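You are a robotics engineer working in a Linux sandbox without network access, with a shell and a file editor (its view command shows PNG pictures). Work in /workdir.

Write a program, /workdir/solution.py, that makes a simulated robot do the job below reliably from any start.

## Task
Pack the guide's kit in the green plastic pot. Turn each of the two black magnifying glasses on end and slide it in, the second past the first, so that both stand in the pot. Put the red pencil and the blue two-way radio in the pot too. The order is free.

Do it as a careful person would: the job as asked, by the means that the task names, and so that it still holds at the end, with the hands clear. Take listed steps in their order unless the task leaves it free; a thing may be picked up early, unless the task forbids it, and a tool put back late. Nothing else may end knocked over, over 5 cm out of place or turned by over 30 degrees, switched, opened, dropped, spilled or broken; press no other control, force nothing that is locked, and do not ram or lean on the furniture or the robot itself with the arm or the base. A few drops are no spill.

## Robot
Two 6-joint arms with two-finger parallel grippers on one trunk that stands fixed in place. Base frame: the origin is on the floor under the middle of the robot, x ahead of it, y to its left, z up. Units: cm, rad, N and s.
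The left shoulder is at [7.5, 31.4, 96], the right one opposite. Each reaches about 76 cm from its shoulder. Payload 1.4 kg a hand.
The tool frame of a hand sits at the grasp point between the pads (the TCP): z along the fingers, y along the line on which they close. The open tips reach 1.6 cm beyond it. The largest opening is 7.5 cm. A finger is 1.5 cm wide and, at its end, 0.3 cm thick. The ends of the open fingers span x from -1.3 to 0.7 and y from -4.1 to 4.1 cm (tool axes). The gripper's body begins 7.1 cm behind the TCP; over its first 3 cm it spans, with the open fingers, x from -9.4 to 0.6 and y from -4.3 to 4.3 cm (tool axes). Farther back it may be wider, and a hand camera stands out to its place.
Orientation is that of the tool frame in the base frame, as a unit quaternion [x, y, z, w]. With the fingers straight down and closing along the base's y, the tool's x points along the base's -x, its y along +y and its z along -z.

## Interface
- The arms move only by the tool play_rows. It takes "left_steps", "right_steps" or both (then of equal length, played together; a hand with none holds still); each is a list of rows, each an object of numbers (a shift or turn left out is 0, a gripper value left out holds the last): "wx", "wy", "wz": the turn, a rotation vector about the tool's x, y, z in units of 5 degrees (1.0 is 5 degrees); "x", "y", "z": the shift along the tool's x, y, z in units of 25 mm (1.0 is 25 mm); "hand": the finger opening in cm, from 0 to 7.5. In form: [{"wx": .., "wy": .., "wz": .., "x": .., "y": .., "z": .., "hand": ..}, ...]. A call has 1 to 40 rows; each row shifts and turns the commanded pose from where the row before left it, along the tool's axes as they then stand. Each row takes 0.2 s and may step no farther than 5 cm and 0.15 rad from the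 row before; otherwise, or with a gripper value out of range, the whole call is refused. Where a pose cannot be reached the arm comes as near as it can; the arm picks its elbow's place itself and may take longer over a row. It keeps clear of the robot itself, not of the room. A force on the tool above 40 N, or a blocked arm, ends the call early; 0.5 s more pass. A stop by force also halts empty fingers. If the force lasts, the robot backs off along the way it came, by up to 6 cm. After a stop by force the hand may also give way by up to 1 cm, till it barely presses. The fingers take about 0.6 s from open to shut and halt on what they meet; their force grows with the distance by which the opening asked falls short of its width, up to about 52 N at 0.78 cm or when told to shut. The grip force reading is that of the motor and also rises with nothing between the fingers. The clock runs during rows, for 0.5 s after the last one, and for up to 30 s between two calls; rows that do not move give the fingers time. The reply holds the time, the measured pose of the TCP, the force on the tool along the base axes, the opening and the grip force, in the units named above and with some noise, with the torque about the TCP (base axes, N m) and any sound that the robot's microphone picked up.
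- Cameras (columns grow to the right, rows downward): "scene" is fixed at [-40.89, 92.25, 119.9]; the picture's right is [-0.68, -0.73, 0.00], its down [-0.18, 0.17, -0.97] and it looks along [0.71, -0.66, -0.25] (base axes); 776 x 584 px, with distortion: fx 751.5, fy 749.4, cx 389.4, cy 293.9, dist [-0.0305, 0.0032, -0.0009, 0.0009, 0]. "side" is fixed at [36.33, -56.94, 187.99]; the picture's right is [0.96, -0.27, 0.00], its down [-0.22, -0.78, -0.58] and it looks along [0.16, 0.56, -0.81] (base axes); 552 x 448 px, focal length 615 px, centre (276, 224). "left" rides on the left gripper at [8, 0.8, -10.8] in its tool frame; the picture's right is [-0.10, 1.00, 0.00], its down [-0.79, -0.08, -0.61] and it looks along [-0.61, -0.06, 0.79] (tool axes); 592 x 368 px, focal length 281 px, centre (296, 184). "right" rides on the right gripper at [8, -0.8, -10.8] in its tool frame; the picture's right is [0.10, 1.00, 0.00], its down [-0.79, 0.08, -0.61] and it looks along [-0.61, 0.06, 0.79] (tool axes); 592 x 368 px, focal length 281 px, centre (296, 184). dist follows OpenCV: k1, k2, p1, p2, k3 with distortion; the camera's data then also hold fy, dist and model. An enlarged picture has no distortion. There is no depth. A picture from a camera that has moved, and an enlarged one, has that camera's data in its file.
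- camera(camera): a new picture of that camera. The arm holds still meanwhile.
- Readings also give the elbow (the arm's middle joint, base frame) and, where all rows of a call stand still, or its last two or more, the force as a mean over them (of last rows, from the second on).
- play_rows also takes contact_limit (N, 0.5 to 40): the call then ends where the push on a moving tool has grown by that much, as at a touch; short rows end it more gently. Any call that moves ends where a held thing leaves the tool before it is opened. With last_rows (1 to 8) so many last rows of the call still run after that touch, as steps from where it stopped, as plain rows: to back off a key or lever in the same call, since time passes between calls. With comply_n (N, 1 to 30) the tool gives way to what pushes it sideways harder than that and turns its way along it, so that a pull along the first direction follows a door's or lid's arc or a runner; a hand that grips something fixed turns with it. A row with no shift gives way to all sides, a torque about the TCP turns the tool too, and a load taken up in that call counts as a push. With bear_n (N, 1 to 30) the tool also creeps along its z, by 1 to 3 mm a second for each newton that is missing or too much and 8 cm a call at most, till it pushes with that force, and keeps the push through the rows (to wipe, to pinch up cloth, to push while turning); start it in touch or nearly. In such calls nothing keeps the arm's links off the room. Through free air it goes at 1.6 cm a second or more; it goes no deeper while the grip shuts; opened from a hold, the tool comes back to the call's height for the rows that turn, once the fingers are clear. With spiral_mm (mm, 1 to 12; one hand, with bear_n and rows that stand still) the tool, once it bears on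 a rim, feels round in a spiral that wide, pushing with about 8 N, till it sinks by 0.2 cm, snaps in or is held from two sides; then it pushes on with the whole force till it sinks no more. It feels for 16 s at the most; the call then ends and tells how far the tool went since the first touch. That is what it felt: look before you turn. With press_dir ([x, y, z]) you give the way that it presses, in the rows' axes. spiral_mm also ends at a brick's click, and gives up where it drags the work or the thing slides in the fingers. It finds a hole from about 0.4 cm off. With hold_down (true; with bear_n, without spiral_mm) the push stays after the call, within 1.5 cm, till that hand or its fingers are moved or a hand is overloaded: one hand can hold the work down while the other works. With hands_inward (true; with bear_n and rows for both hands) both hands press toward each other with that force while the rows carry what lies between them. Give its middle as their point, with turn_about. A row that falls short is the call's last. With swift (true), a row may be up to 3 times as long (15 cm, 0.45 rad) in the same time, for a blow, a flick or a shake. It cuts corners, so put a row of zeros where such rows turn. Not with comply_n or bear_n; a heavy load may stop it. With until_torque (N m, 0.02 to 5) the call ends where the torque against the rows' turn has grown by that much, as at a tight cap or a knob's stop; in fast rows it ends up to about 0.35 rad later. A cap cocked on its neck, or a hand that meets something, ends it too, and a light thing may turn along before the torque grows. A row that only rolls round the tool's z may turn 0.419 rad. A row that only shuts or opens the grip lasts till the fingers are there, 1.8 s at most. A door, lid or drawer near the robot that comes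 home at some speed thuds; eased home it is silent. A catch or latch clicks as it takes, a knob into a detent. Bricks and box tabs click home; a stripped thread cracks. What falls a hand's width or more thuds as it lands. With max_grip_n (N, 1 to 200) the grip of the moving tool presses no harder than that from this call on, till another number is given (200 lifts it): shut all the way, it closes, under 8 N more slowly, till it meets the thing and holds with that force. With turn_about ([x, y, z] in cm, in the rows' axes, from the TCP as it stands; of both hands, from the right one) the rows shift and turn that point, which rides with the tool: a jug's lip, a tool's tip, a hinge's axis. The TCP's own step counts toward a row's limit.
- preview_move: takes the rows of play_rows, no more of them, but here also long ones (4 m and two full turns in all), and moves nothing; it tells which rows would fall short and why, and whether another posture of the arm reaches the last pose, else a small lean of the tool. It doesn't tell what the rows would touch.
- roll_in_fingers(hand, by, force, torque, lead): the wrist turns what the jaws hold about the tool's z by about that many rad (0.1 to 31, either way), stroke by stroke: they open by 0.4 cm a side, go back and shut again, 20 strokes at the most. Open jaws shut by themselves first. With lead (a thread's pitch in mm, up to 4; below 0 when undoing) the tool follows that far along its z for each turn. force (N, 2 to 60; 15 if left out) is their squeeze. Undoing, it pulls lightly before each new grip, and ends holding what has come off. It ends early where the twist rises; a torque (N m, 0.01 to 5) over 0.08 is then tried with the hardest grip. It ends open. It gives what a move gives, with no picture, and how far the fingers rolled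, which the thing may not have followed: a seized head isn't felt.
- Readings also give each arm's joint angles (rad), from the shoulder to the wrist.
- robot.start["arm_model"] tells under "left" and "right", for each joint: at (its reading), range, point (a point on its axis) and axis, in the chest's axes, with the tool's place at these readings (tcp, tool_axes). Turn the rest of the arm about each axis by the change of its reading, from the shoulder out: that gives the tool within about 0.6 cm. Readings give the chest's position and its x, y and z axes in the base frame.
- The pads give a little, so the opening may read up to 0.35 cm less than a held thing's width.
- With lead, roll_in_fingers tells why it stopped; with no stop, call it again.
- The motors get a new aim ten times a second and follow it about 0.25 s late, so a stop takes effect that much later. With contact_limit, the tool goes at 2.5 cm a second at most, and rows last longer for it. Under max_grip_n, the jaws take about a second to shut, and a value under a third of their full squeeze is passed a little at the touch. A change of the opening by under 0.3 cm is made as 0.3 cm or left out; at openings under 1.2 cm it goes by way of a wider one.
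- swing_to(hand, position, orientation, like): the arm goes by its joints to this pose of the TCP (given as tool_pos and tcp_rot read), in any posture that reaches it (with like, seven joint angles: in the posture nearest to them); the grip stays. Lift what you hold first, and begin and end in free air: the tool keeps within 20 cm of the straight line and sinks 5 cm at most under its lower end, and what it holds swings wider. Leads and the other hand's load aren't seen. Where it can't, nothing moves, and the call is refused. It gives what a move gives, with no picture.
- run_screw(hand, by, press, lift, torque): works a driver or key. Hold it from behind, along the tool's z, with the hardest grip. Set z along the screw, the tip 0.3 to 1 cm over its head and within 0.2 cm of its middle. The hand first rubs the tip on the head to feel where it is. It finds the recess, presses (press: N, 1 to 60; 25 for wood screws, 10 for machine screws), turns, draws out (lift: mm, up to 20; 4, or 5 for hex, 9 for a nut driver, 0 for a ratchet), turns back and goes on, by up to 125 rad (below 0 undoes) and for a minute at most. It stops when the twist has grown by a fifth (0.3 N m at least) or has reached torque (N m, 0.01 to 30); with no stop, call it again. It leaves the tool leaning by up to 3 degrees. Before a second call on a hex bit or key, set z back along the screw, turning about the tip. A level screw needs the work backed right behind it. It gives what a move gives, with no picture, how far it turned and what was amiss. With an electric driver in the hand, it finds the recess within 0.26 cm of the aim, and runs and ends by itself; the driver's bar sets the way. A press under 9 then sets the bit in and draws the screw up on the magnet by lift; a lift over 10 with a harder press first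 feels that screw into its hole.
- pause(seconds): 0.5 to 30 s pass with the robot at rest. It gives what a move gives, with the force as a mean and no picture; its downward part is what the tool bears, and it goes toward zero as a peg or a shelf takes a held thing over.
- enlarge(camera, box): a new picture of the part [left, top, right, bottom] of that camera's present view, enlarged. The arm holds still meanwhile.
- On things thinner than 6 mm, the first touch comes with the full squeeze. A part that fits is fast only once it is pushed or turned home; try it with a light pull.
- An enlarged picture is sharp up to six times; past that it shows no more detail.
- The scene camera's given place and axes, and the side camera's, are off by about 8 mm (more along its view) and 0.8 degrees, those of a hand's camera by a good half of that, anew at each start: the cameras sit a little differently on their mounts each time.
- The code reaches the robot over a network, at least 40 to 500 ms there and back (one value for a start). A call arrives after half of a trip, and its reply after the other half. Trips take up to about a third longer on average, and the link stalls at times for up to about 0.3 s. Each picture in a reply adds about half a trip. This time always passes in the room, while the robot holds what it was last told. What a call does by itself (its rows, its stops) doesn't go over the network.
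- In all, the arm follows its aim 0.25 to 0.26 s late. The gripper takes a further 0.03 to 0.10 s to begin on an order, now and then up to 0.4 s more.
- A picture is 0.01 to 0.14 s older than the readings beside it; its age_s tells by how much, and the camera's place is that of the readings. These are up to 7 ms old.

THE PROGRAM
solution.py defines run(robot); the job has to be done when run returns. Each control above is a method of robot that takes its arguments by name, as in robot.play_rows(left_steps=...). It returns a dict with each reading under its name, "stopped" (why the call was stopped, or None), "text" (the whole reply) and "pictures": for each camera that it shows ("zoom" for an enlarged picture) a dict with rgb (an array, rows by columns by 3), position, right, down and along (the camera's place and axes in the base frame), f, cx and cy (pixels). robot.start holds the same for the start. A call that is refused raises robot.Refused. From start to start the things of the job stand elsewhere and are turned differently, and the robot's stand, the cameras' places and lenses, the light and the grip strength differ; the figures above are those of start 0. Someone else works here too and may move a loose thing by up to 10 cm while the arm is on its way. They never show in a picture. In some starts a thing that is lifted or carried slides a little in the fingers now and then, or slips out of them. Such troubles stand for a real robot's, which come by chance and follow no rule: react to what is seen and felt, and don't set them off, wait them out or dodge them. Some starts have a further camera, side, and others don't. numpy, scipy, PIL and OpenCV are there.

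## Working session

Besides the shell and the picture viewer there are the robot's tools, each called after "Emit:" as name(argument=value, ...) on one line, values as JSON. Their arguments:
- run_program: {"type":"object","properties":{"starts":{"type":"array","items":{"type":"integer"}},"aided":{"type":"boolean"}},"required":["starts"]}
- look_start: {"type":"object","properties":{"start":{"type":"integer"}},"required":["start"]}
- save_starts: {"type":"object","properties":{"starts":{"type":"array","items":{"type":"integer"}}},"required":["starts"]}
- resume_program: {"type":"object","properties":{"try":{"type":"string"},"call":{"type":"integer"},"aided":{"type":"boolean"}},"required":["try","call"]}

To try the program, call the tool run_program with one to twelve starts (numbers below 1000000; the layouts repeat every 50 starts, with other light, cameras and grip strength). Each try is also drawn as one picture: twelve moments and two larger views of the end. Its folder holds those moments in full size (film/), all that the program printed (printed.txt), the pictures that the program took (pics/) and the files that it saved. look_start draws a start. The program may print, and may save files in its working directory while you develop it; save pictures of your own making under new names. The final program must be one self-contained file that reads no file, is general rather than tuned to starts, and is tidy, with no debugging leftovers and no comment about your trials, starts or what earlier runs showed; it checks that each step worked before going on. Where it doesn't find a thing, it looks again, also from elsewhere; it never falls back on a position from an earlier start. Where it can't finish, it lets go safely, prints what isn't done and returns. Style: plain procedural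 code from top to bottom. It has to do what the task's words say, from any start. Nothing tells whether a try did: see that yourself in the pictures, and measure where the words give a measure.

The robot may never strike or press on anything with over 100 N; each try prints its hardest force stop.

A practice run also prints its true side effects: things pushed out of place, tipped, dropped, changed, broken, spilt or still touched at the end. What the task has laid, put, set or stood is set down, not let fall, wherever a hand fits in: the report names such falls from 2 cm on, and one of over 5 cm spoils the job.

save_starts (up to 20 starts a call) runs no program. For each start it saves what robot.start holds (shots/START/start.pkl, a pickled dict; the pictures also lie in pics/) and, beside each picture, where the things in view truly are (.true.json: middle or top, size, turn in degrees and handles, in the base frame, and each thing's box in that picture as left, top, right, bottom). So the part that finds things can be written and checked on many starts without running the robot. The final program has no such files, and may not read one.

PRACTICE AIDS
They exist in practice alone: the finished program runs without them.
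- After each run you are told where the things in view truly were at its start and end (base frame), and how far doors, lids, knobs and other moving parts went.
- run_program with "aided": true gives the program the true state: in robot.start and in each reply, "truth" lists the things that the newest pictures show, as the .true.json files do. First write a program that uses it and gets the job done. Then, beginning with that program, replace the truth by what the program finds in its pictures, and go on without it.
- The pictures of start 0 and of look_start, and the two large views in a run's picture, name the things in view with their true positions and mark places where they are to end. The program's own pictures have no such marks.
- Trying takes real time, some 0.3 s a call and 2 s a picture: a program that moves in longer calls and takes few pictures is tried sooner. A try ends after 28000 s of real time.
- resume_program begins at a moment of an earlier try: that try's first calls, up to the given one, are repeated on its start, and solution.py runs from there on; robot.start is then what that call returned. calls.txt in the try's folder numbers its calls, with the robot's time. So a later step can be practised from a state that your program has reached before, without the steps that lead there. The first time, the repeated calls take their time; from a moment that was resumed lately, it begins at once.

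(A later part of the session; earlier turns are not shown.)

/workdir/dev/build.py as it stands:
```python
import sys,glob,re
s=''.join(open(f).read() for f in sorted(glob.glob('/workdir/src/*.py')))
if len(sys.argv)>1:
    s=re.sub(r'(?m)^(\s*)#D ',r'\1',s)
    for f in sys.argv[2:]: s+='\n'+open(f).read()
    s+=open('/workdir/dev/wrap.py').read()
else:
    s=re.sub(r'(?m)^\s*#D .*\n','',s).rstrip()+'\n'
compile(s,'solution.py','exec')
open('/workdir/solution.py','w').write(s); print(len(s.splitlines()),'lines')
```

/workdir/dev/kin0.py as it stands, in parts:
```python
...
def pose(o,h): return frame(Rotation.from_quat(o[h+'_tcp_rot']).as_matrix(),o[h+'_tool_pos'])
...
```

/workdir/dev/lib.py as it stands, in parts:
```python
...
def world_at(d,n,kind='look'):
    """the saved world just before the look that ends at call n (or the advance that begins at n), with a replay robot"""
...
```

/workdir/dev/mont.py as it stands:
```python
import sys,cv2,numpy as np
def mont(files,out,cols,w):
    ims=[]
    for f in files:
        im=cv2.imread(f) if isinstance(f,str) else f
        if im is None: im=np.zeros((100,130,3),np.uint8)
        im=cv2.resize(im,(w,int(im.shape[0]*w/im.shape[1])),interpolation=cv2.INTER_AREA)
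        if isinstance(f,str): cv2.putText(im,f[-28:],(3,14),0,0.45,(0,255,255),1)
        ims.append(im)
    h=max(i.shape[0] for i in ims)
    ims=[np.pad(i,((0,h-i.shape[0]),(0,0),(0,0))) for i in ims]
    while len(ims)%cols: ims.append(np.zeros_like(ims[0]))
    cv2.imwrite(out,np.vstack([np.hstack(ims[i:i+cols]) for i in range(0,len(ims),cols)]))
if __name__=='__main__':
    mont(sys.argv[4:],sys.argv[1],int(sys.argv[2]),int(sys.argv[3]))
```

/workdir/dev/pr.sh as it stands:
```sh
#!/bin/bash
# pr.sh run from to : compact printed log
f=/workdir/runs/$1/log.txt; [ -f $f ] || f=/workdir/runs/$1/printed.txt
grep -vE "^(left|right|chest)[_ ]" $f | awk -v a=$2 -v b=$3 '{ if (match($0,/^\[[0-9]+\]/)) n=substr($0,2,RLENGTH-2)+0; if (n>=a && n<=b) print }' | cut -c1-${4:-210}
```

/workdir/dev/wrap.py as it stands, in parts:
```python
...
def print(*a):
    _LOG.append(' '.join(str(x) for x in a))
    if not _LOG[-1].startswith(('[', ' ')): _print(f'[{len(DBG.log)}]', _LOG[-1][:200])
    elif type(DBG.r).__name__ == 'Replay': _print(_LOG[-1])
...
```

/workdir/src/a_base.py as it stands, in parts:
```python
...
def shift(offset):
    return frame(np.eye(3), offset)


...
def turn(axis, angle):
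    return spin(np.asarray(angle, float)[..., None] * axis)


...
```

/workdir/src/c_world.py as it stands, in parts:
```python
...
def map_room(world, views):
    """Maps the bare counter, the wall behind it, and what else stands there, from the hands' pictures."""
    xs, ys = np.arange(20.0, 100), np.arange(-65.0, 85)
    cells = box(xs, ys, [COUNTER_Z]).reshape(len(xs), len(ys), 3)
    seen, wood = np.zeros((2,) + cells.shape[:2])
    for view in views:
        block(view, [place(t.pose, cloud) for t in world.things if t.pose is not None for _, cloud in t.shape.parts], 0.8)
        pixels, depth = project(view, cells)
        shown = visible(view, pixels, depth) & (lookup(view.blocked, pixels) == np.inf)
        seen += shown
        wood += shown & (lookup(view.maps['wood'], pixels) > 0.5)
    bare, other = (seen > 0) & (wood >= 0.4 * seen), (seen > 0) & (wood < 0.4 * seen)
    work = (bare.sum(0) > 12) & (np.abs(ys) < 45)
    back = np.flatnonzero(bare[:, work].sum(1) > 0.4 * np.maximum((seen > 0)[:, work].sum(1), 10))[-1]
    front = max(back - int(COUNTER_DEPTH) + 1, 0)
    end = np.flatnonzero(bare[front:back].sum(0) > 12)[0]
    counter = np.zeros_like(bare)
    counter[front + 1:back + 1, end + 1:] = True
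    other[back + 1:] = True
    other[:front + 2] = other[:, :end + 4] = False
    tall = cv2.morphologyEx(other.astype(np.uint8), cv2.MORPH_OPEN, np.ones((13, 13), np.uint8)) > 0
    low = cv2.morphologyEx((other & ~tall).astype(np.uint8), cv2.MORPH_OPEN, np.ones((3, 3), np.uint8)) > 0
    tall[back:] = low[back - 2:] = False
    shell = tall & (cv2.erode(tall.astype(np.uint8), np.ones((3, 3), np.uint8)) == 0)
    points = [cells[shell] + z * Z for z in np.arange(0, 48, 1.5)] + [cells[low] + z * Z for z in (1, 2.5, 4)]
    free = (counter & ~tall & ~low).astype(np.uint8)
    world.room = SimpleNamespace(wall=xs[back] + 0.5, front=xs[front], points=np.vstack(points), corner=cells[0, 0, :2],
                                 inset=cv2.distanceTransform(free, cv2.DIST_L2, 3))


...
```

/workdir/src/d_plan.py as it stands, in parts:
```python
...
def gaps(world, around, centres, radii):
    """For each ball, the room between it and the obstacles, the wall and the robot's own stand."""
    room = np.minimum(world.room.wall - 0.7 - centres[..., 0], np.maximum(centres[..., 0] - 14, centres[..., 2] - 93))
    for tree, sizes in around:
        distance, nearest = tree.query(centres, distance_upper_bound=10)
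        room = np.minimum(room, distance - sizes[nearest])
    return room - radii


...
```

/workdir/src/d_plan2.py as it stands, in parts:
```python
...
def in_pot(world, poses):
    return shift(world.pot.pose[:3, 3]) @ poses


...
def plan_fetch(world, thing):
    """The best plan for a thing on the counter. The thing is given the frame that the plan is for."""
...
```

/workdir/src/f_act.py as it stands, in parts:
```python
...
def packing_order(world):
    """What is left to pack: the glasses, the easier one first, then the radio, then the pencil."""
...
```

Emit:
run_program(starts=[39,12,15,17,30,44,47,16], aided=true)

```text
start 39: the program ran to its end; ended at 37 s after 19 calls; force stops 0; side effects: none; picture: runs/012_start39/film.png
truly, at the start (base frame, cm): magnifying glass middle [58.8, 29.1, 70.6], turned 5.0 degrees; plastic plant pot middle [59.1, 3.2, 76.0], turned -67.0 degrees; magnifying glass middle [41.1, 19.8, 70.6], turned 81.0 degrees; coloured pencil middle [54.9, -15.7, 70.4], turned 180.0 degrees; two-way radio middle [67.7, -19.5, 79.2], turned 152.0 degrees; computer mouse middle [45.2, 52.7, 71.9], turned -60.0 degrees; award certificate stand middle [61.0, 52.7, 92.0], turned -88.0 degrees
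truly, at the end (base frame, cm): magnifying glass middle [58.8, 29.1, 70.6], turned 5.0 degrees; plastic plant pot middle [59.1, 3.2, 76.0], turned -67.0 degrees; magnifying glass middle [41.1, 19.8, 70.6], turned 81.0 degrees; coloured pencil middle [54.9, -15.7, 70.4], turned 180.0 degrees; two-way radio middle [67.7, -19.5, 79.2], turned 152.0 degrees; computer mouse middle [45.2, 52.7, 71.9], turned -60.0 degrees; award certificate stand middle [61.0, 52.7, 92.0], turned -88.0 degrees
[13] WALL 71.5 []
[20] TIP 72.7 wall 71.5 [-11.3, 0.0, 2.1]
real 72 cpu 6

start 12: the program ran to its end; ended at 35 s after 19 calls; force stops 0; side effects: none; picture: runs/012_start12/film.png
truly, at the start (base frame, cm): magnifying glass middle [53.0, 17.2, 70.6], turned -13.0 degrees; plastic plant pot middle [63.1, -1.1, 76.0], turned -2.0 degrees; magnifying glass middle [43.5, -1.7, 70.6], turned -90.0 degrees; coloured pencil middle [42.8, -18.2, 70.4], turned -72.0 degrees; two-way radio middle [66.4, -18.4, 79.2], turned -159.0 degrees; computer mouse middle [45.2, 45.2, 71.9], turned -60.0 degrees; award certificate stand middle [61.0, 45.2, 92.0], turned -88.0 degrees
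truly, at the end (base frame, cm): magnifying glass middle [53.0, 17.2, 70.6], turned -13.0 degrees; plastic plant pot middle [63.1, -1.1, 76.0], turned -2.0 degrees; magnifying glass middle [43.5, -1.7, 70.6], turned -90.0 degrees; coloured pencil middle [42.8, -18.2, 70.4], turned -72.0 degrees; two-way radio middle [66.4, -18.4, 79.2], turned -159.0 degrees; computer mouse middle [45.2, 45.2, 71.9], turned -60.0 degrees; award certificate stand middle [61.0, 45.2, 92.0], turned -88.0 degrees
[13] WALL 70.5 []
[20] TIP 72.9 wall 70.5 [-14.0, 0.8, 1.6]
real 72 cpu 6

start 15: the program ran to its end; ended at 35 s after 19 calls; force stops 0; side effects: none; picture: runs/012_start15/film.png
truly, at the start (base frame, cm): magnifying glass middle [56.9, 30.6, 70.6], turned 77.0 degrees; plastic plant pot middle [58.5, 1.1, 76.0], turned -66.0 degrees; magnifying glass middle [42.0, 12.7, 70.6], turned -95.0 degrees; coloured pencil middle [44.1, -20.6, 70.4], turned 9.0 degrees; two-way radio middle [61.2, -26.4, 79.2], turned -63.0 degrees; computer mouse middle [45.2, 57.9, 71.9], turned -60.0 degrees; award certificate stand middle [61.0, 57.9, 92.0], turned -88.0 degrees
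truly, at the end (base frame, cm): magnifying glass middle [56.9, 30.6, 70.6], turned 77.0 degrees; plastic plant pot middle [58.5, 1.1, 76.0], turned -66.0 degrees; magnifying glass middle [42.0, 12.7, 70.6], turned -95.0 degrees; coloured pencil middle [44.1, -20.6, 70.4], turned 9.0 degrees; two-way radio middle [61.2, -26.4, 79.2], turned -63.0 degrees; computer mouse middle [45.2, 57.9, 71.9], turned -60.0 degrees; award certificate stand middle [61.0, 57.9, 92.0], turned -88.0 degrees
[13] WALL 71.5 []
[20] TIP 72.2 wall 71.5 [-13.0, -0.2, 3.7]
real 75 cpu 6

start 17: the program ran to its end; ended at 35 s after 19 calls; force stops 0; side effects: none; picture: runs/012_start17/film.png
truly, at the start (base frame, cm): magnifying glass middle [50.5, 26.6, 70.6], turned -84.0 degrees; plastic plant pot middle [66.8, 1.5, 76.0], turned 3.0 degrees; magnifying glass middle [43.7, 6.0, 70.6], turned -90.0 degrees; coloured pencil middle [51.5, -20.5, 70.4], turned -48.0 degrees; two-way radio middle [61.7, -11.5, 79.2], turned -106.0 degrees; computer mouse middle [45.4, 53.0, 71.9], turned -60.0 degrees; award certificate stand middle [61.2, 53.0, 92.0], turned -88.0 degrees
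truly, at the end (base frame, cm): magnifying glass middle [50.5, 26.6, 70.6], turned -84.0 degrees; plastic plant pot middle [66.8, 1.5, 76.0], turned 3.0 degrees; magnifying glass middle [43.7, 6.0, 70.6], turned -90.0 degrees; coloured pencil middle [51.5, -20.5, 70.4], turned -48.0 degrees; two-way radio middle [61.7, -11.5, 79.2], turned -106.0 degrees; computer mouse middle [45.4, 53.0, 71.9], turned -60.0 degrees; award certificate stand middle [61.2, 53.0, 92.0], turned -88.0 degrees
[13] WALL 75.5 []
[20] TIP 78.4 wall 75.5 [-13.7, -0.3, -0.2]
real 74 cpu 6

start 30: the program ran to its end; ended at 44 s after 19 calls; force stops 0; side effects: none; picture: runs/012_start30/film.png
truly, at the start (base frame, cm): magnifying glass middle [49.2, 39.5, 70.6], turned -89.0 degrees; plastic plant pot middle [59.4, 8.2, 76.0], turned 66.0 degrees; magnifying glass middle [40.7, 5.8, 70.6], turned -85.0 degrees; coloured pencil middle [39.9, -12.1, 70.4], turned 2.0 degrees; two-way radio middle [67.9, -18.3, 79.2], turned -153.0 degrees
truly, at the end (base frame, cm): magnifying glass middle [49.2, 39.5, 70.6], turned -89.0 degrees; plastic plant pot middle [59.4, 8.2, 76.0], turned 66.0 degrees; magnifying glass middle [40.7, 5.8, 70.6], turned -85.0 degrees; coloured pencil middle [39.9, -12.1, 70.4], turned 2.0 degrees; two-way radio middle [67.9, -18.3, 79.2], turned -153.0 degrees; computer mouse middle [45.2, 59.0, 71.9], turned -60.0 degrees; award certificate stand middle [61.0, 59.0, 92.0], turned -88.0 degrees
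[13] WALL 71.5 []
[20] TIP 74.0 wall 71.5 [-9.8, -0.2, 2.0]
real 86 cpu 6

start 44: the program ran to its end; ended at 46 s after 19 calls; force stops 0; side effects: none; picture: runs/012_start44/film.png
truly, at the start (base frame, cm): magnifying glass middle [45.5, 19.8, 70.6], turned -149.0 degrees; plastic plant pot middle [63.1, -1.6, 76.0], turned 163.0 degrees; magnifying glass middle [43.2, 1.0, 70.6], turned -90.0 degrees; coloured pencil middle [51.1, -11.9, 70.4], turned -87.0 degrees; two-way radio middle [68.5, -26.1, 79.2], turned 166.0 degrees
truly, at the end (base frame, cm): magnifying glass middle [45.5, 19.8, 70.6], turned -149.0 degrees; plastic plant pot middle [63.1, -1.6, 76.0], turned 163.0 degrees; magnifying glass middle [43.2, 1.0, 70.6], turned -90.0 degrees; coloured pencil middle [51.1, -11.9, 70.4], turned -87.0 degrees; two-way radio middle [68.5, -26.1, 79.2], turned 166.0 degrees; computer mouse middle [44.9, 48.0, 71.9], turned -60.0 degrees; award certificate stand middle [60.7, 48.0, 92.0], turned -88.0 degrees
[13] WALL 76.5 []
[20] TIP 78.7 wall 76.5 [-7.6, -0.4, 1.7]
real 92 cpu 6

start 47: the program ran to its end; ended at 43 s after 19 calls; force stops 0; side effects: none; picture: runs/012_start47/film.png
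truly, at the start (base frame, cm): magnifying glass middle [44.4, 24.2, 70.6], turned -179.0 degrees; plastic plant pot middle [64.3, -0.9, 76.0], turned -95.0 degrees; magnifying glass middle [44.2, -0.3, 70.6], turned 100.0 degrees; coloured pencil middle [44.7, -33.4, 70.4], turned -47.0 degrees; two-way radio middle [67.8, -31.2, 79.2], turned -4.0 degrees
truly, at the end (base frame, cm): magnifying glass middle [44.4, 24.2, 70.6], turned -179.0 degrees; plastic plant pot middle [64.3, -0.9, 76.0], turned -95.0 degrees; magnifying glass middle [44.2, -0.3, 70.6], turned 100.0 degrees; coloured pencil middle [44.7, -33.4, 70.4], turned -47.0 degrees; two-way radio middle [67.8, -31.2, 79.2], turned -4.0 degrees; computer mouse middle [45.2, 40.0, 71.9], turned -60.0 degrees; award certificate stand middle [61.0, 40.0, 92.0], turned -88.0 degrees
[13] WALL 70.5 []
[20] TIP 71.9 wall 70.5 [-12.0, 0.0, 3.4]
real 83 cpu 6

start 16: the program ran to its end; ended at 34 s after 19 calls; force stops 0; side effects: none; picture: runs/012_start16/film.png
truly, at the start (base frame, cm): magnifying glass middle [47.9, 17.1, 70.6], turned -162.0 degrees; plastic plant pot middle [68.3, -12.5, 76.0], turned 0.0 degrees; magnifying glass middle [47.9, -2.0, 70.6], turned 14.0 degrees; coloured pencil middle [48.0, -26.6, 70.4], turned 40.0 degrees; two-way radio middle [57.9, -26.1, 79.2], turned -89.0 degrees; computer mouse middle [50.2, 44.7, 71.9], turned -60.0 degrees; award certificate stand middle [66.0, 44.7, 92.0], turned -88.0 degrees
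truly, at the end (base frame, cm): magnifying glass middle [47.9, 17.1, 70.6], turned -162.0 degrees; plastic plant pot middle [68.3, -12.5, 76.0], turned 0.0 degrees; magnifying glass middle [47.9, -2.0, 70.6], turned 14.0 degrees; coloured pencil middle [48.0, -26.6, 70.4], turned 40.0 degrees; two-way radio middle [57.9, -26.1, 79.2], turned -89.0 degrees; computer mouse middle [50.2, 44.7, 71.9], turned -60.0 degrees; award certificate stand middle [66.0, 44.7, 92.0], turned -88.0 degrees
[13] WALL 76.5 []
[20] TIP 78.0 wall 76.5 [-18.3, 1.0, 1.8]
real 68 cpu 6
```

```bash
cd /workdir && sed -i 's/np.minimum(world.room.wall - 0.7 - centres\[..., 0\]/np.minimum(world.room.wall - centres[..., 0]/' src/d_plan.py && sed -i 's/wall=xs\[back\] + 0.5/wall=xs[back] + 0.8/' src/c_world.py && cat > dev/t7.py <<'E'
exec(open('/workdir/dev/lib.py').read())
def describe(p):
    if not np.isfinite(p.cost): return 'NONE'
    g=p.grip; dip=np.degrees(np.arcsin(-g[2,2])); 
    return f"{p.hand[0]}{'T' if p.berth is None else 'D'}{p.cost:.1f}/d{dip:.0f}/s{g[2,3]:.0f}"
for d in sys.argv[1:]:
    states,room=pickle.load(open(d+'/states.pkl','rb')); n=[x[0] for x in states if x[1][0]=='advance'][0]
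    w,tag=world_at(d,n,'advance'); o=''; t0=time.time()
    if w.room.wall%1==0.5: w.room.wall+=0.3
    for t in packing_order(w):
        for k in range(4):
            p=plan_fetch(w,t); o+=' '+describe(p)
            if not np.isfinite(p.cost): break
            if p.berth is None: t.pose=p.spot; continue
            if w.lane is None: w.lane=p.lane
            t.pose=in_pot(w,p.berth[-1]); t.state='packed'
            if t.kind=='glass': t.pose=shift(t.pose[:3,3])@turn(np.cross(Z,[np.cos(w.lane),np.sin(w.lane),0]),.2)@shift(-t.pose[:3,3])@t.pose
            break
        o+=' |'
    print(d[-7:],o,f'{time.time()-t0:.0f}s',flush=True)
E
python3 dev/t7.py runs/012_*
```

```text
start12  rD1.5/d18/s15 | lT4.8/d-24/s15 lD1.2/d-6/s15 | rD2.0/d10/s15 | rD2.0/d-0/s12 | 8s
start15  lD1.1/d6/s15 | lD1.8/d-0/s15 | rD1.2/d20/s15 | rD1.6/d24/s12 | 7s
start16  rT5.4/d-30/s14 rD1.3/d-0/s15 | lT5.4/d24/s15 rD1.3/d-0/s15 | rD1.1/d30/s15 | rD1.9/d6/s12 | 5s
start17  lD1.1/d-0/s15 | lD1.1/d-0/s15 | lD1.2/d20/s15 | rD2.9/d-0/s12 | 6s
start30  lD1.1/d6/s15 | lD1.2/d6/s15 | rD1.8/d20/s15 | rD1.5/d24/s12 | 7s
start39  lD1.1/d6/s15 | lT4.9/d-42/s14 lD1.1/d6/s15 | rD2.1/d10/s15 | rD1.6/d24/s12 | 9s
start44  lD1.4/d-6/s15 | lD2.3/d24/s17 | rD1.2/d20/s15 | rT5.2/d-0/s12 rD1.7/d24/s12 | 9s
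start47  rD1.4/d-6/s15 | rD4.2/d24/s17 | rD1.5/d10/s15 | rD1.8/d6/s12 | 7s
```

```bash
cd /workdir && python3 dev/build.py dbg
```

```text
1670 lines
```

Emit:
run_program(starts=[12,16,27,39,0,47,44,30,17,15,25,1], aided=true)

```text
start 12: the program ran to its end; ended at 387 s after 331 calls; force stops 0; side effects: none; picture: runs/013_start12/film.png
truly, at the start (base frame, cm): magnifying glass middle [53.0, 17.2, 70.6], turned -13.0 degrees; plastic plant pot middle [63.1, -1.1, 76.0], turned -2.0 degrees; magnifying glass middle [43.5, -1.7, 70.6], turned -90.0 degrees; coloured pencil middle [42.8, -18.2, 70.4], turned -72.0 degrees; two-way radio middle [66.4, -18.4, 79.2], turned -159.0 degrees; computer mouse middle [45.2, 45.2, 71.9], turned -60.0 degrees; award certificate stand middle [61.0, 45.2, 92.0], turned -88.0 degrees
truly, at the end (base frame, cm): magnifying glass middle [65.0, 0.4, 79.1], turned 60.0 degrees; plastic plant pot middle [63.3, -1.2, 76.0], turned -3.0 degrees; magnifying glass middle [66.5, -0.4, 79.4], turned 20.0 degrees; coloured pencil middle [63.1, -6.1, 77.4], turned -29.0 degrees; two-way radio middle [61.1, -1.7, 79.6], turned -77.0 degrees; computer mouse middle [45.2, 45.2, 71.9], turned -60.0 degrees; award certificate stand middle [61.0, 45.2, 92.0], turned -88.0 degrees
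truly, parts that move: binocular cupboard door turns from 0 (shut) to 100 (open) degrees: 0 at the start, 0 to 0 on the way, 0 at the end; magnifier cupboard door turns from 0 (shut) to 100 (open) degrees: 0 at the start, 0 to 0 on the way, 0 at the end
[332] Not in the pot: pencil
real 1135 cpu 91

start 16: the program ran to its end; ended at 351 s after 299 calls; force stops 0; side effects: none; picture: runs/013_start16/film.png
truly, at the start (base frame, cm): magnifying glass middle [47.9, 17.1, 70.6], turned -162.0 degrees; plastic plant pot middle [68.3, -12.5, 76.0], turned 0.0 degrees; magnifying glass middle [47.9, -2.0, 70.6], turned 14.0 degrees; coloured pencil middle [48.0, -26.6, 70.4], turned 40.0 degrees; two-way radio middle [57.9, -26.1, 79.2], turned -89.0 degrees; computer mouse middle [50.2, 44.7, 71.9], turned -60.0 degrees; award certificate stand middle [66.0, 44.7, 92.0], turned -88.0 degrees
truly, at the end (base frame, cm): magnifying glass middle [71.2, -11.9, 79.4], turned 12.0 degrees; plastic plant pot middle [69.1, -12.2, 76.0], turned 2.0 degrees; magnifying glass middle [72.2, -11.0, 79.3], turned 29.0 degrees; coloured pencil middle [66.7, -9.2, 77.4], turned -103.0 degrees; two-way radio middle [66.9, -12.8, 79.6], turned -74.0 degrees; computer mouse middle [50.2, 44.7, 71.9], turned -60.0 degrees; award certificate stand middle [66.0, 44.7, 92.0], turned -88.0 degrees
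truly, parts that move: binocular cupboard door turns from 0 (shut) to 100 (open) degrees: 0 at the start, 0 to 0 on the way, 0 at the end; magnifier cupboard door turns from 0 (shut) to 100 (open) degrees: 0 at the start, 0 to 0 on the way, 0 at the end
[147] Setback: the first glass is not in the fingers
[300] The kit is packed.
real 993 cpu 69

start 27: the program ran to its end; ended at 374 s after 331 calls; force stops 0; side effects: none; picture: runs/013_start27/film.png
truly, at the start (base frame, cm): magnifying glass middle [49.7, 16.4, 70.6], turned 3.0 degrees; plastic plant pot middle [38.9, -13.2, 76.0], turned 6.0 degrees; magnifying glass middle [33.3, 7.4, 70.6], turned 84.0 degrees; coloured pencil middle [45.0, -26.9, 70.4], turned -133.0 degrees; two-way radio middle [61.5, -21.3, 79.2], turned 136.0 degrees; award certificate stand middle [52.5, 43.0, 92.0], turned -88.0 degrees; computer mouse middle [36.7, 43.0, 71.9], turned -60.0 degrees
truly, at the end (base frame, cm): magnifying glass middle [40.1, -14.7, 79.5], turned -58.0 degrees; plastic plant pot middle [38.9, -13.2, 76.0], turned 6.0 degrees; magnifying glass middle [40.8, -15.7, 79.4], turned -55.0 degrees; coloured pencil middle [34.1, -12.9, 77.3], turned 8.0 degrees; two-way radio middle [37.3, -11.6, 79.6], turned -136.0 degrees; award certificate stand middle [52.5, 43.0, 92.0], turned -88.0 degrees; computer mouse middle [36.7, 43.0, 71.9], turned -60.0 degrees
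truly, parts that move: magnifier cupboard door turns from 0 (shut) to 100 (open) degrees: 0 at the start, 0 to 0 on the way, 0 at the end; binocular cupboard door turns from 0 (shut) to 100 (open) degrees: 0 at the start, 0 to 0 on the way, 0 at the end
[172] Setback: stopped in row 5 (right hand): the held thing left the tool; the commanded pose is now the measured one
[227] Setback: the radio cannot be lined up with the pot
[332] The kit is packed.
real 1127 cpu 87

start 39: the program ran to its end; ended at 406 s after 344 calls; force stops 0; side effects: none; picture: runs/013_start39/film.png
truly, at the start (base frame, cm): magnifying glass middle [58.8, 29.1, 70.6], turned 5.0 degrees; plastic plant pot middle [59.1, 3.2, 76.0], turned -67.0 degrees; magnifying glass middle [41.1, 19.8, 70.6], turned 81.0 degrees; coloured pencil middle [54.9, -15.7, 70.4], turned 180.0 degrees; two-way radio middle [67.7, -19.5, 79.2], turned 152.0 degrees; computer mouse middle [45.2, 52.7, 71.9], turned -60.0 degrees; award certificate stand middle [61.0, 52.7, 92.0], turned -88.0 degrees
truly, at the end (base frame, cm): magnifying glass middle [59.2, -0.4, 79.0], turned -89.0 degrees; plastic plant pot middle [58.7, 2.7, 76.0], turned -67.0 degrees; magnifying glass middle [61.0, 0.0, 79.2], turned -66.0 degrees; coloured pencil middle [56.0, -1.3, 77.3], turned -3.0 degrees; two-way radio middle [56.9, 4.0, 79.6], turned -127.0 degrees; computer mouse middle [45.2, 52.7, 71.9], turned -60.0 degrees; award certificate stand middle [61.0, 52.7, 92.0], turned -88.0 degrees
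truly, parts that move: magnifier cupboard door turns from 0 (shut) to 100 (open) degrees: 0 at the start, 0 to 0 on the way, 0 at the end; binocular cupboard door turns from 0 (shut) to 100 (open) degrees: 0 at the start, 0 to 0 on the way, 0 at the end
[26] Setback: the first glass is not in the fingers
[345] The kit is packed.
real 1203 cpu 92

start 0: the program ran to its end; ended at 489 s after 411 calls; force stops 0; side effects: none; picture: runs/013_start0/film.png
truly, at the start (base frame, cm): magnifying glass middle [55.4, 37.6, 70.6], turned -177.0 degrees; plastic plant pot middle [66.9, 18.5, 76.0], turned 4.0 degrees; magnifying glass middle [48.1, 19.0, 70.6], turned 91.0 degrees; coloured pencil middle [51.0, -4.5, 70.4], turned 124.0 degrees; two-way radio middle [71.5, -10.9, 79.2], turned -58.0 degrees; computer mouse middle [50.2, 61.6, 71.9], turned -60.0 degrees
truly, at the end (base frame, cm): magnifying glass middle [67.9, 21.4, 79.0], turned 80.0 degrees; plastic plant pot middle [67.0, 18.6, 76.0], turned 5.0 degrees; magnifying glass middle [69.3, 21.6, 79.1], turned 71.0 degrees; coloured pencil middle [63.5, 20.2, 77.4], turned -128.0 degrees; two-way radio middle [65.3, 17.2, 79.6], turned -53.0 degrees
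truly, parts that move: magnifier cupboard door turns from 0 (shut) to 100 (open) degrees: 0 at the start, 0 to 0 on the way, 0 at the end; reference book cupboard door turns from 0 (shut) to 100 (open) degrees: 0 at the start, 0 to 0 on the way, 0 at the end; binocular cupboard door turns from 0 (shut) to 100 (open) degrees: 0 at the start, 0 to 0 on the way, 0 at the end
[77] Setback: the second glass has been moved
[412] Not in the pot: pencil
real 1387 cpu 100

start 47: the program ran to its end; ended at 430 s after 291 calls; force stops 0; side effects: none; picture: runs/013_start47/film.png
truly, at the start (base frame, cm): magnifying glass middle [44.4, 24.2, 70.6], turned -179.0 degrees; plastic plant pot middle [64.3, -0.9, 76.0], turned -95.0 degrees; magnifying glass middle [44.2, -0.3, 70.6], turned 100.0 degrees; coloured pencil middle [44.7, -33.4, 70.4], turned -47.0 degrees; two-way radio middle [67.8, -31.2, 79.2], turned -4.0 degrees
truly, at the end (base frame, cm): magnifying glass middle [66.0, 0.8, 79.0], turned 62.0 degrees; plastic plant pot middle [64.4, -1.6, 76.0], turned -102.0 degrees; magnifying glass middle [67.4, 0.7, 79.0], turned 60.0 degrees; coloured pencil middle [64.4, -5.5, 77.4], turned -31.0 degrees; two-way radio middle [62.3, -2.4, 79.6], turned -71.0 degrees; computer mouse middle [45.2, 40.0, 71.9], turned -60.0 degrees; award certificate stand middle [61.2, 39.9, 92.0], turned -87.0 degrees
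truly, parts that move: magnifier cupboard door turns from 0 (shut) to 100 (open) degrees: 0 at the start, 0 to 0 on the way, 0 at the end; binocular cupboard door turns from 0 (shut) to 100 (open) degrees: 0 at the start, 0 to 0 on the way, 0 at the end
[292] The kit is packed.
real 1203 cpu 74

start 44: the program ran to its end; ended at 487 s after 302 calls; force stops 0; side effects: none; picture: runs/013_start44/film.png
truly, at the start (base frame, cm): magnifying glass middle [45.5, 19.8, 70.6], turned -149.0 degrees; plastic plant pot middle [63.1, -1.6, 76.0], turned 163.0 degrees; magnifying glass middle [43.2, 1.0, 70.6], turned -90.0 degrees; coloured pencil middle [51.1, -11.9, 70.4], turned -87.0 degrees; two-way radio middle [68.5, -26.1, 79.2], turned 166.0 degrees
truly, at the end (base frame, cm): magnifying glass middle [67.5, -1.4, 79.2], turned 38.0 degrees; plastic plant pot middle [65.0, -2.7, 76.0], turned 163.0 degrees; magnifying glass middle [67.4, -3.9, 79.5], turned -25.0 degrees; coloured pencil middle [62.1, -5.3, 77.4], turned 132.0 degrees; two-way radio middle [63.2, -1.8, 79.6], turned -117.0 degrees; computer mouse middle [44.9, 48.0, 71.9], turned -60.0 degrees; award certificate stand middle [60.7, 48.0, 92.0], turned -88.0 degrees
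truly, parts that move: binocular cupboard door turns from 0 (shut) to 100 (open) degrees: 0 at the start, 0 to 0 on the way, 0 at the end; magnifier cupboard door turns from 0 (shut) to 100 (open) degrees: 0 at the start, 0 to 0 on the way, 0 at the end
[198] Setback: right hand out of reach, approached as far as the arm can: row 1 (row 1: the arm can't take that pose from this posture; short by 0.0 cm and 0.07 rad)
[303] The kit is packed.
real 1335 cpu 78

start 30: the program ran to its end; ended at 621 s after 400 calls; force stops 0; side effects: none; picture: runs/013_start30/film.png
truly, at the start (base frame, cm): magnifying glass middle [49.2, 39.5, 70.6], turned -89.0 degrees; plastic plant pot middle [59.4, 8.2, 76.0], turned 66.0 degrees; magnifying glass middle [40.7, 5.8, 70.6], turned -85.0 degrees; coloured pencil middle [39.9, -12.1, 70.4], turned 2.0 degrees; two-way radio middle [67.9, -18.3, 79.2], turned -153.0 degrees
truly, at the end (base frame, cm): magnifying glass middle [61.4, 5.5, 79.3], turned -32.0 degrees; plastic plant pot middle [58.1, 6.7, 76.0], turned 66.0 degrees; magnifying glass middle [60.1, 5.4, 79.4], turned -29.0 degrees; coloured pencil middle [56.5, 3.8, 77.4], turned 112.0 degrees; two-way radio middle [56.0, 7.3, 79.6], turned -105.0 degrees; computer mouse middle [45.2, 59.0, 71.9], turned -60.0 degrees; award certificate stand middle [61.0, 59.0, 92.0], turned -88.0 degrees
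truly, parts that move: magnifier cupboard door turns from 0 (shut) to 100 (open) degrees: 0 at the start, 0 to 0 on the way, 0 at the end; binocular cupboard door turns from 0 (shut) to 100 (open) degrees: 0 at the start, 0 to 0 on the way, 0 at the end
[30] Setback: stopped in row 9 (left hand): the held thing left the tool; the commanded pose is now the measured one
[53] Setback: the second glass is not in the fingers
[209] Setback: right hand out of reach, approached as far as the arm can: row 2 (row 2: the arm is stretched; short by 0.4 cm and 0.035 rad)
[249] Setback: the radio cannot be lined up with the pot
[401] The kit is packed.
real 1758 cpu 95

start 17: the program ran to its end; ended at 681 s after 625 calls; force stops 0; side effects: nursery pot was pushed out of place; picture: runs/013_start17/film.png
truly, at the start (base frame, cm): magnifying glass middle [50.5, 26.6, 70.6], turned -84.0 degrees; plastic plant pot middle [66.8, 1.5, 76.0], turned 3.0 degrees; magnifying glass middle [43.7, 6.0, 70.6], turned -90.0 degrees; coloured pencil middle [51.5, -20.5, 70.4], turned -48.0 degrees; two-way radio middle [61.7, -11.5, 79.2], turned -106.0 degrees; computer mouse middle [45.4, 53.0, 71.9], turned -60.0 degrees; award certificate stand middle [61.2, 53.0, 92.0], turned -88.0 degrees
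truly, at the end (base frame, cm): magnifying glass middle [58.8, 7.4, 78.6], turned 103.0 degrees; plastic plant pot middle [60.4, 4.9, 76.0], turned 8.0 degrees; magnifying glass middle [56.9, 7.0, 78.9], turned 145.0 degrees; coloured pencil middle [64.1, 6.0, 76.7], turned -27.0 degrees; two-way radio middle [58.8, 3.1, 79.7], turned -111.0 degrees; computer mouse middle [45.4, 53.0, 71.9], turned -60.0 degrees; award certificate stand middle [61.2, 53.0, 92.0], turned -88.0 degrees
truly, parts that move: magnifier cupboard door turns from 0 (shut) to 100 (open) degrees: 0 at the start, 0 to 0 on the way, 0 at the end; binocular cupboard door turns from 0 (shut) to 100 (open) degrees: 0 at the start, 0 to 0 on the way, 0 at the end
[19] Setback: the first glass has been moved
[203] Setback: the pot is not where it was
[274] Setback: the radio cannot be lined up with the pot
[280] Setback: the radio is not in the fingers
[344] Setback: stopped in row 3 (right hand): the held thing left the tool; the commanded pose is now the measured one
[385] Setback: something is in the way of the right hand
[422] Setback: stopped in row 1 (right hand): the held thing left the tool; the commanded pose is now the measured one
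[459] Setback: something is in the way of the right hand
[495] Setback: something is in the way of the right hand
[514] Setback: something is in the way of the right hand
[535] Setback: something is in the way of the right hand
[626] Not in the pot: radio
real 2157 cpu 157

start 15: the program ran to its end; ended at 346 s after 308 calls; force stops 0; side effects: none; picture: runs/013_start15/film.png
truly, at the start (base frame, cm): magnifying glass middle [56.9, 30.6, 70.6], turned 77.0 degrees; plastic plant pot middle [58.5, 1.1, 76.0], turned -66.0 degrees; magnifying glass middle [42.0, 12.7, 70.6], turned -95.0 degrees; coloured pencil middle [44.1, -20.6, 70.4], turned 9.0 degrees; two-way radio middle [61.2, -26.4, 79.2], turned -63.0 degrees; computer mouse middle [45.2, 57.9, 71.9], turned -60.0 degrees; award certificate stand middle [61.0, 57.9, 92.0], turned -88.0 degrees
truly, at the end (base frame, cm): magnifying glass middle [59.8, -1.7, 79.0], turned -77.0 degrees; plastic plant pot middle [58.6, 0.9, 76.0], turned -66.0 degrees; magnifying glass middle [61.8, -0.4, 79.3], turned -11.0 degrees; coloured pencil middle [54.8, -2.1, 77.4], turned 125.0 degrees; two-way radio middle [56.7, 2.1, 79.6], turned -120.0 degrees; computer mouse middle [45.2, 57.9, 71.9], turned -60.0 degrees
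truly, parts that move: magnifier cupboard door turns from 0 (shut) to 100 (open) degrees: 0 at the start, 0 to 0 on the way, 0 at the end; binocular cupboard door turns from 0 (shut) to 100 (open) degrees: 0 at the start, 0 to 0 on the way, 0 at the end
[77] Setback: stopped in row 1 (left hand): the arm was blocked; the commanded pose is now the measured one
[98] Setback: the first glass is not in the fingers
[309] The kit is packed.
real 1043 cpu 75

start 25: the program ran to its end; ended at 514 s after 359 calls; force stops 0; side effects: none; picture: runs/013_start25/film.png
truly, at the start (base frame, cm): magnifying glass middle [46.3, 25.8, 70.6], turned -82.0 degrees; plastic plant pot middle [58.6, 3.2, 76.0], turned 52.0 degrees; magnifying glass middle [39.4, 0.0, 70.6], turned -70.0 degrees; coloured pencil middle [48.2, -25.7, 70.4], turned 177.0 degrees; two-way radio middle [64.9, -24.8, 79.2], turned 84.0 degrees
truly, at the end (base frame, cm): magnifying glass middle [59.8, -1.3, 79.3], turned -54.0 degrees; plastic plant pot middle [57.2, 1.0, 76.0], turned 45.0 degrees; magnifying glass middle [60.1, 1.2, 79.0], turned 10.0 degrees; coloured pencil middle [53.7, -2.3, 77.4], turned 77.0 degrees; two-way radio middle [55.4, 2.3, 79.6], turned 56.0 degrees; computer mouse middle [45.2, 44.3, 71.9], turned -60.0 degrees; award certificate stand middle [61.0, 44.2, 92.0], turned -88.0 degrees
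truly, parts that move: magnifier cupboard door turns from 0 (shut) to 100 (open) degrees: 0 at the start, 0 to 0 on the way, 0 at the end; binocular cupboard door turns from 0 (shut) to 100 (open) degrees: 0 at the start, 0 to 0 on the way, 0 at the end
[243] Setback: something is in the way of the right hand
[283] Setback: stopped in row 11 (right hand): the held thing left the tool; the commanded pose is now the measured one
[360] The kit is packed.
real 1503 cpu 100

start 1: the program ran to its end; ended at 313 s after 240 calls; force stops 0; side effects: none; picture: runs/013_start1/film.png
truly, at the start (base frame, cm): magnifying glass middle [41.9, 20.3, 70.6], turned -103.0 degrees; plastic plant pot middle [55.9, -13.0, 76.0], turned -52.0 degrees; magnifying glass middle [38.5, -2.1, 70.6], turned -90.0 degrees; coloured pencil middle [41.0, -26.4, 70.4], turned -89.0 degrees; two-way radio middle [59.1, -27.4, 79.2], turned -154.0 degrees; award certificate stand middle [56.0, 44.9, 92.0], turned -88.0 degrees; computer mouse middle [40.2, 44.9, 71.9], turned -60.0 degrees
truly, at the end (base frame, cm): magnifying glass middle [57.7, -16.5, 79.0], turned -84.0 degrees; plastic plant pot middle [56.0, -13.1, 76.0], turned -52.0 degrees; magnifying glass middle [58.6, -14.0, 79.0], turned -3.0 degrees; coloured pencil middle [52.3, -14.5, 77.4], turned -60.0 degrees; two-way radio middle [54.3, -11.6, 79.6], turned -133.0 degrees; award certificate stand middle [56.0, 44.9, 92.0], turned -88.0 degrees; computer mouse middle [40.2, 44.9, 71.9], turned -60.0 degrees
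truly, parts that move: magnifier cupboard door turns from 0 (shut) to 100 (open) degrees: 0 at the start, 0 to 0 on the way, 0 at the end; binocular cupboard door turns from 0 (shut) to 100 (open) degrees: 0 at the start, 0 to 0 on the way, 0 at the end
[241] The kit is packed.
real 898 cpu 66
```

```bash
cd /workdir; bash dev/pr.sh 013_start17 165 345 200 | grep -v "step lag"
```

```text
[169] PLAN radio held right insert lane -15 cost 2.3 dip 10 s 15.2
[175] look pot/c:sc8le9([68.0,1.0],3.0) gla/p:sc9(0.1 0.1 0.1) gla/p:sc9le8(-0.0 -0.4 0.3) pen/c:le9 rad/h:sc8le7ri8(0.0 -0.5 0.2) err [ 1  5 -1] [-2  0 -3]
  line up [ 1.8 -1.9 -0.5] [ 1.2  1.4 -1.1]
[183] look pot/c:sc8si7le8([68.0,1.0],3.0) gla/p:sc9(-0.0 -0.3 0.3) gla/p:sc9le8(-0.0 -0.4 0.3) pen/c:le9 rad/h:sc8le7ri8(0.0 -0.4 0.0) err [ 1  5 -1] [-1  0 -4]
  line up [-0.4 -0.1 -0.5] [-0.  -0.2  0.3]
[188] look pot/c:sc8si8le7([67.6,1.6],9.0) gla/p:sc6le6(0.2 -0.3 0.2) gla/p:sc8(0.4 0.7 -0.1) pen/c:le9(-0.4 1.0 0.0) rad/h:sc7le6ri9(-0.0 -0.1 0.1) err [ 2  5 -2] [ 1 -1 -4]
  line up [-2.   3.7  0.9] [-1.7  0.1 -2.2]
[196] look pot/c:sc7le5([65.8,2.9],21.0)(0.6 -1.1 -0.0) gla/p:sc4(0.3 0.2 -0.1) gla/p:sc9(0.1 -0.3 0.2) pen/c:le9(-1.1 1.8 0.1) rad/h:sc8le7ri8(-0.1 -0.2 0.1) err [ 2  5 -3] [ 1  0 -4]
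  line up [-2.   5.4 -1.8] [-2.9  1.   0.3]
[203] look pot/c:sc8si4le5([63.9,3.7],22.0) gla/p:sc4le5(0.3 -0.3 0.1) gla/p:sc9(0.1 -0.4 0.3) pen/c:le9(-0.5 1.3 0.0) rad/h:sc8le6ri8(-0.1 -0.2 0.0) err [ 2  5 -2] [ 0 -1 -5]
Setback: the pot is not where it was
[209] look pot/c:sc7si7le8([63.9,3.7],22.0) gla/p:sc5si7(0.2 0.3 0.0) gla/p:sc9(0.1 -0.2 0.2) pen/c:sc9si9le9 rad/h:sc8si4le7ri9(0.1 0.3 -0.2) err [-4  4 -2] [-1 -3 -5]
[209] PLAN radio held right insert lane -25 cost 3.0 dip 19 s 15.1
[215] look pot/c:sc8le8([63.9,3.7],22.0) gla/p:sc5le5(0.3 0.2 0.2) gla/p:sc9le7(-0.2 -1.2 0.6) pen/c:le9 rad/h:sc5si9ri9(-0.2 0.4 0.3) err [0 5 0] [ 1 -4 -1]
  line up [ 0.5 -1.  -4.4] [ 1.6  0.4 -2.1]
[223] look pot/c:sc8le8([63.9,3.7],22.0) gla/p:le4(0.6 -1.0 0.3) gla/p:sc9(0.1 -0.1 0.1) pen/c:le9 rad/h:sc6si5le7ri9(0.1 0.2 -0.0) err [ 0  5 -1] [-2 -4 -4]
  line up [ 2.4 -0.3  4. ] [-0.1  0.6  0.2]
[230] look pot/c:sc8le7([63.9,3.7],22.0) gla/p:le5(0.5 -2.2 0.5) gla/p:sc9le7(-0.0 -0.7 0.3) pen/c:le9 rad/h:sc5si5le4ri9(0.1 0.2 0.2) err [0 5 0] [-1 -3  1]
  line up [-0.9 -2.3 -9. ] [ 0.3 -0.3 -0.3]
[237] look pot/c:sc8le7([63.9,3.7],22.0) gla/p:le5(0.6 -1.9 0.3) gla/p:sc9(0.0 -0.5 0.3) pen/c:le9(0.0 0.8 0.0) rad/h:le7ri9(-0.1 0.3 0.4) err [1 5 0] [ 0 -5  5]
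  line up [-1.9  1.2 -4.3] [-0.2 -0.2 -0.2]
[246] look pot/c:sc7le6([63.9,3.7],22.0) gla/p:sc5le7(0.1 -1.0 0.4) gla/p:(0.1 -0.6 0.2) pen/c:le9(0.1 1.0 0.0) rad/h:sc7le7ri9(0.0 -0.2 0.1) err [1 5 0] [ 1 -4  0]
  line up [-1.7  4.4 11.2] [-1.2  0.5 -1.9]
[254] look pot/c:sc7le6([63.9,3.7],22.0) gla/p:sc4le5(0.1 -0.9 0.4) gla/p:(0.0 -0.6 0.3) pen/c:le9(0.0 1.0 -0.0) rad/h:sc8le7ri9(-0.1 -0.2 0.2) err [1 5 0] [ 1 -1 -1]
  line up [ 1.4 10.9  3.2] [-2.8  0.8 -0.2]
[262] look pot/c:sc7le7([61.9,5.4],24.0)(0.6 -1.4 -0.0) gla/p:le5(0.9 -0.9 0.0) gla/p:sc9(0.3 0.4 0.1) pen/c:le9(-0.8 2.0 0.0) rad/h:sc6le6ri9(-0.2 -0.3 0.1) err [ 1  4 -2] [ 2  0 -2]
  line up [-2.3  4.9 -0.3] [-2.6  0.8  0. ]
[270] look pot/c:sc7le6([61.9,5.4],24.0)(0.3 -1.1 0.0) gla/p:le5(0.9 -0.9 -0.1) gla/p:(0.2 0.3 0.1) pen/c:le9(-0.6 1.8 -0.0) rad/h:le4ri9(0.3 -0.5 0.4) err [ 1  5 -1] [1 0 0]
  line up [-0.3 15.6 -1.7] [-2.9  1.8 -0.5]
Setback: the radio cannot be lined up with the pot
[280] look pot/c:sc8si8le8ri8([62.6,5.3],21.0) gla/p:sc9si8le6ri7(0.2 -0.2 -0.1) gla/p:sc5ri8(-0.0 -0.1 0.5) pen/c:sc9si9le9 rad/h:(-10.0 -0.3 4.4) err [-4  4 -2] [ 1  1 -3]
Setback: the radio is not in the fingers
[287] look pot/c:sc8si8le9ri7([62.6,5.3],21.0) gla/p:sc8si7le7(0.1 -0.1 0.0) gla/p:sc7si6ri9(0.3 -0.1 -0.0) pen/c:sc9si9le9ri9 err [-4  4 -2] [ 0 -1  1]
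[291] look pot/c:sc8si8le9ri8([62.6,5.3],21.0) gla/p:sc9si7le6(0.2 0.1 0.0) gla/p:sc6si6ri9(0.2 -0.4 0.1) pen/c:sc9si9le9ri9 err [-4  4 -3] [ 0 -1  1]
[296] look pot/c:sc8si8le8ri8([62.6,5.3],21.0) gla/p:sc9si7le6(0.2 0.1 -0.0) gla/p:sc6si7ri9(0.4 -0.0 -0.1) pen/c:sc9si9le9ri9 err [-4  4 -3] [ 0 -1  1]
[301] look pot/c:sc8si8le9ri8([62.6,5.3],21.0) gla/p:sc9si7le7(0.2 0.2 0.0) gla/p:sc6si7le8ri9(0.1 -0.3 0.0) pen/c:sc9si9le9ri9 err [ 4  4 -1] [ 0 -1  1]
[307] look pot/c:sc8si8ri8([62.6,5.3],21.0) gla/p:sc9si7ri5(0.2 0.0 0.0) gla/p:sc6si6(0.2 -0.3 0.1) pen/c:sc9si9ri9 err [ 3  3 -1] [1 0 1]
[313] look pot/c:sc8si8le9ri8([62.6,5.3],21.0) gla/p:sc8si5ri6(0.1 -0.5 0.2) gla/p:sc5si7le6ri8(0.1 -0.3 0.0) pen/c:sc9si9le9ri9 err [1 5 0] [ 0 -1  1]
[319] look pot/c:sc8si8le8ri9([62.6,5.3],21.0) gla/p:sc9si7le7(0.2 0.0 0.1) gla/p:sc6si5(0.1 -0.1 0.1) pen/c:sc9si9le9ri9 err [-4  4 -1] [ 1 -1  1]
[319] PLAN pencil counter right insert lane -25 cost 3.1 dip -0 s 11.5
[325] look pot/c:sc9si8le9([62.6,5.3],21.0) gla/p:si6le8(0.1 -0.0 0.0) gla/p:si8(-0.3 -0.1 -0.2) pen/c:sc9si9le9ri9 err [-4  4 -3] [0 2 0]
  hover off [ 0.8 -1.2  1.3] [0.6 0.9 0.1]
[331] look pot/c:sc9si8le9([62.6,5.3],21.0) gla/p:si7le8(-0.1 0.0 0.1) gla/p:si5(0.0 -0.3 -0.7) pen/c:sc9si9le9ri9 err [-4  4 -3] [-1  2  0]
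  hover off [ 0.4  0.2 -0.1] [-0.2  0.1  0.1]
  grasp off [-0.1  0.1  0.1] [-0.1 -0.1  0.1]
  width 0.7 51.3
[342] PLAN pencil held right insert lane -25 cost 1.7 dip -0 s 11.5
Setback: stopped in row 3 (right hand): the held thing left the tool; the commanded pose is now the measured one
```

```bash
cd /workdir && python3 dev/show.py 013_start17 300 183 188 196 280
```

```text
(no output)
```

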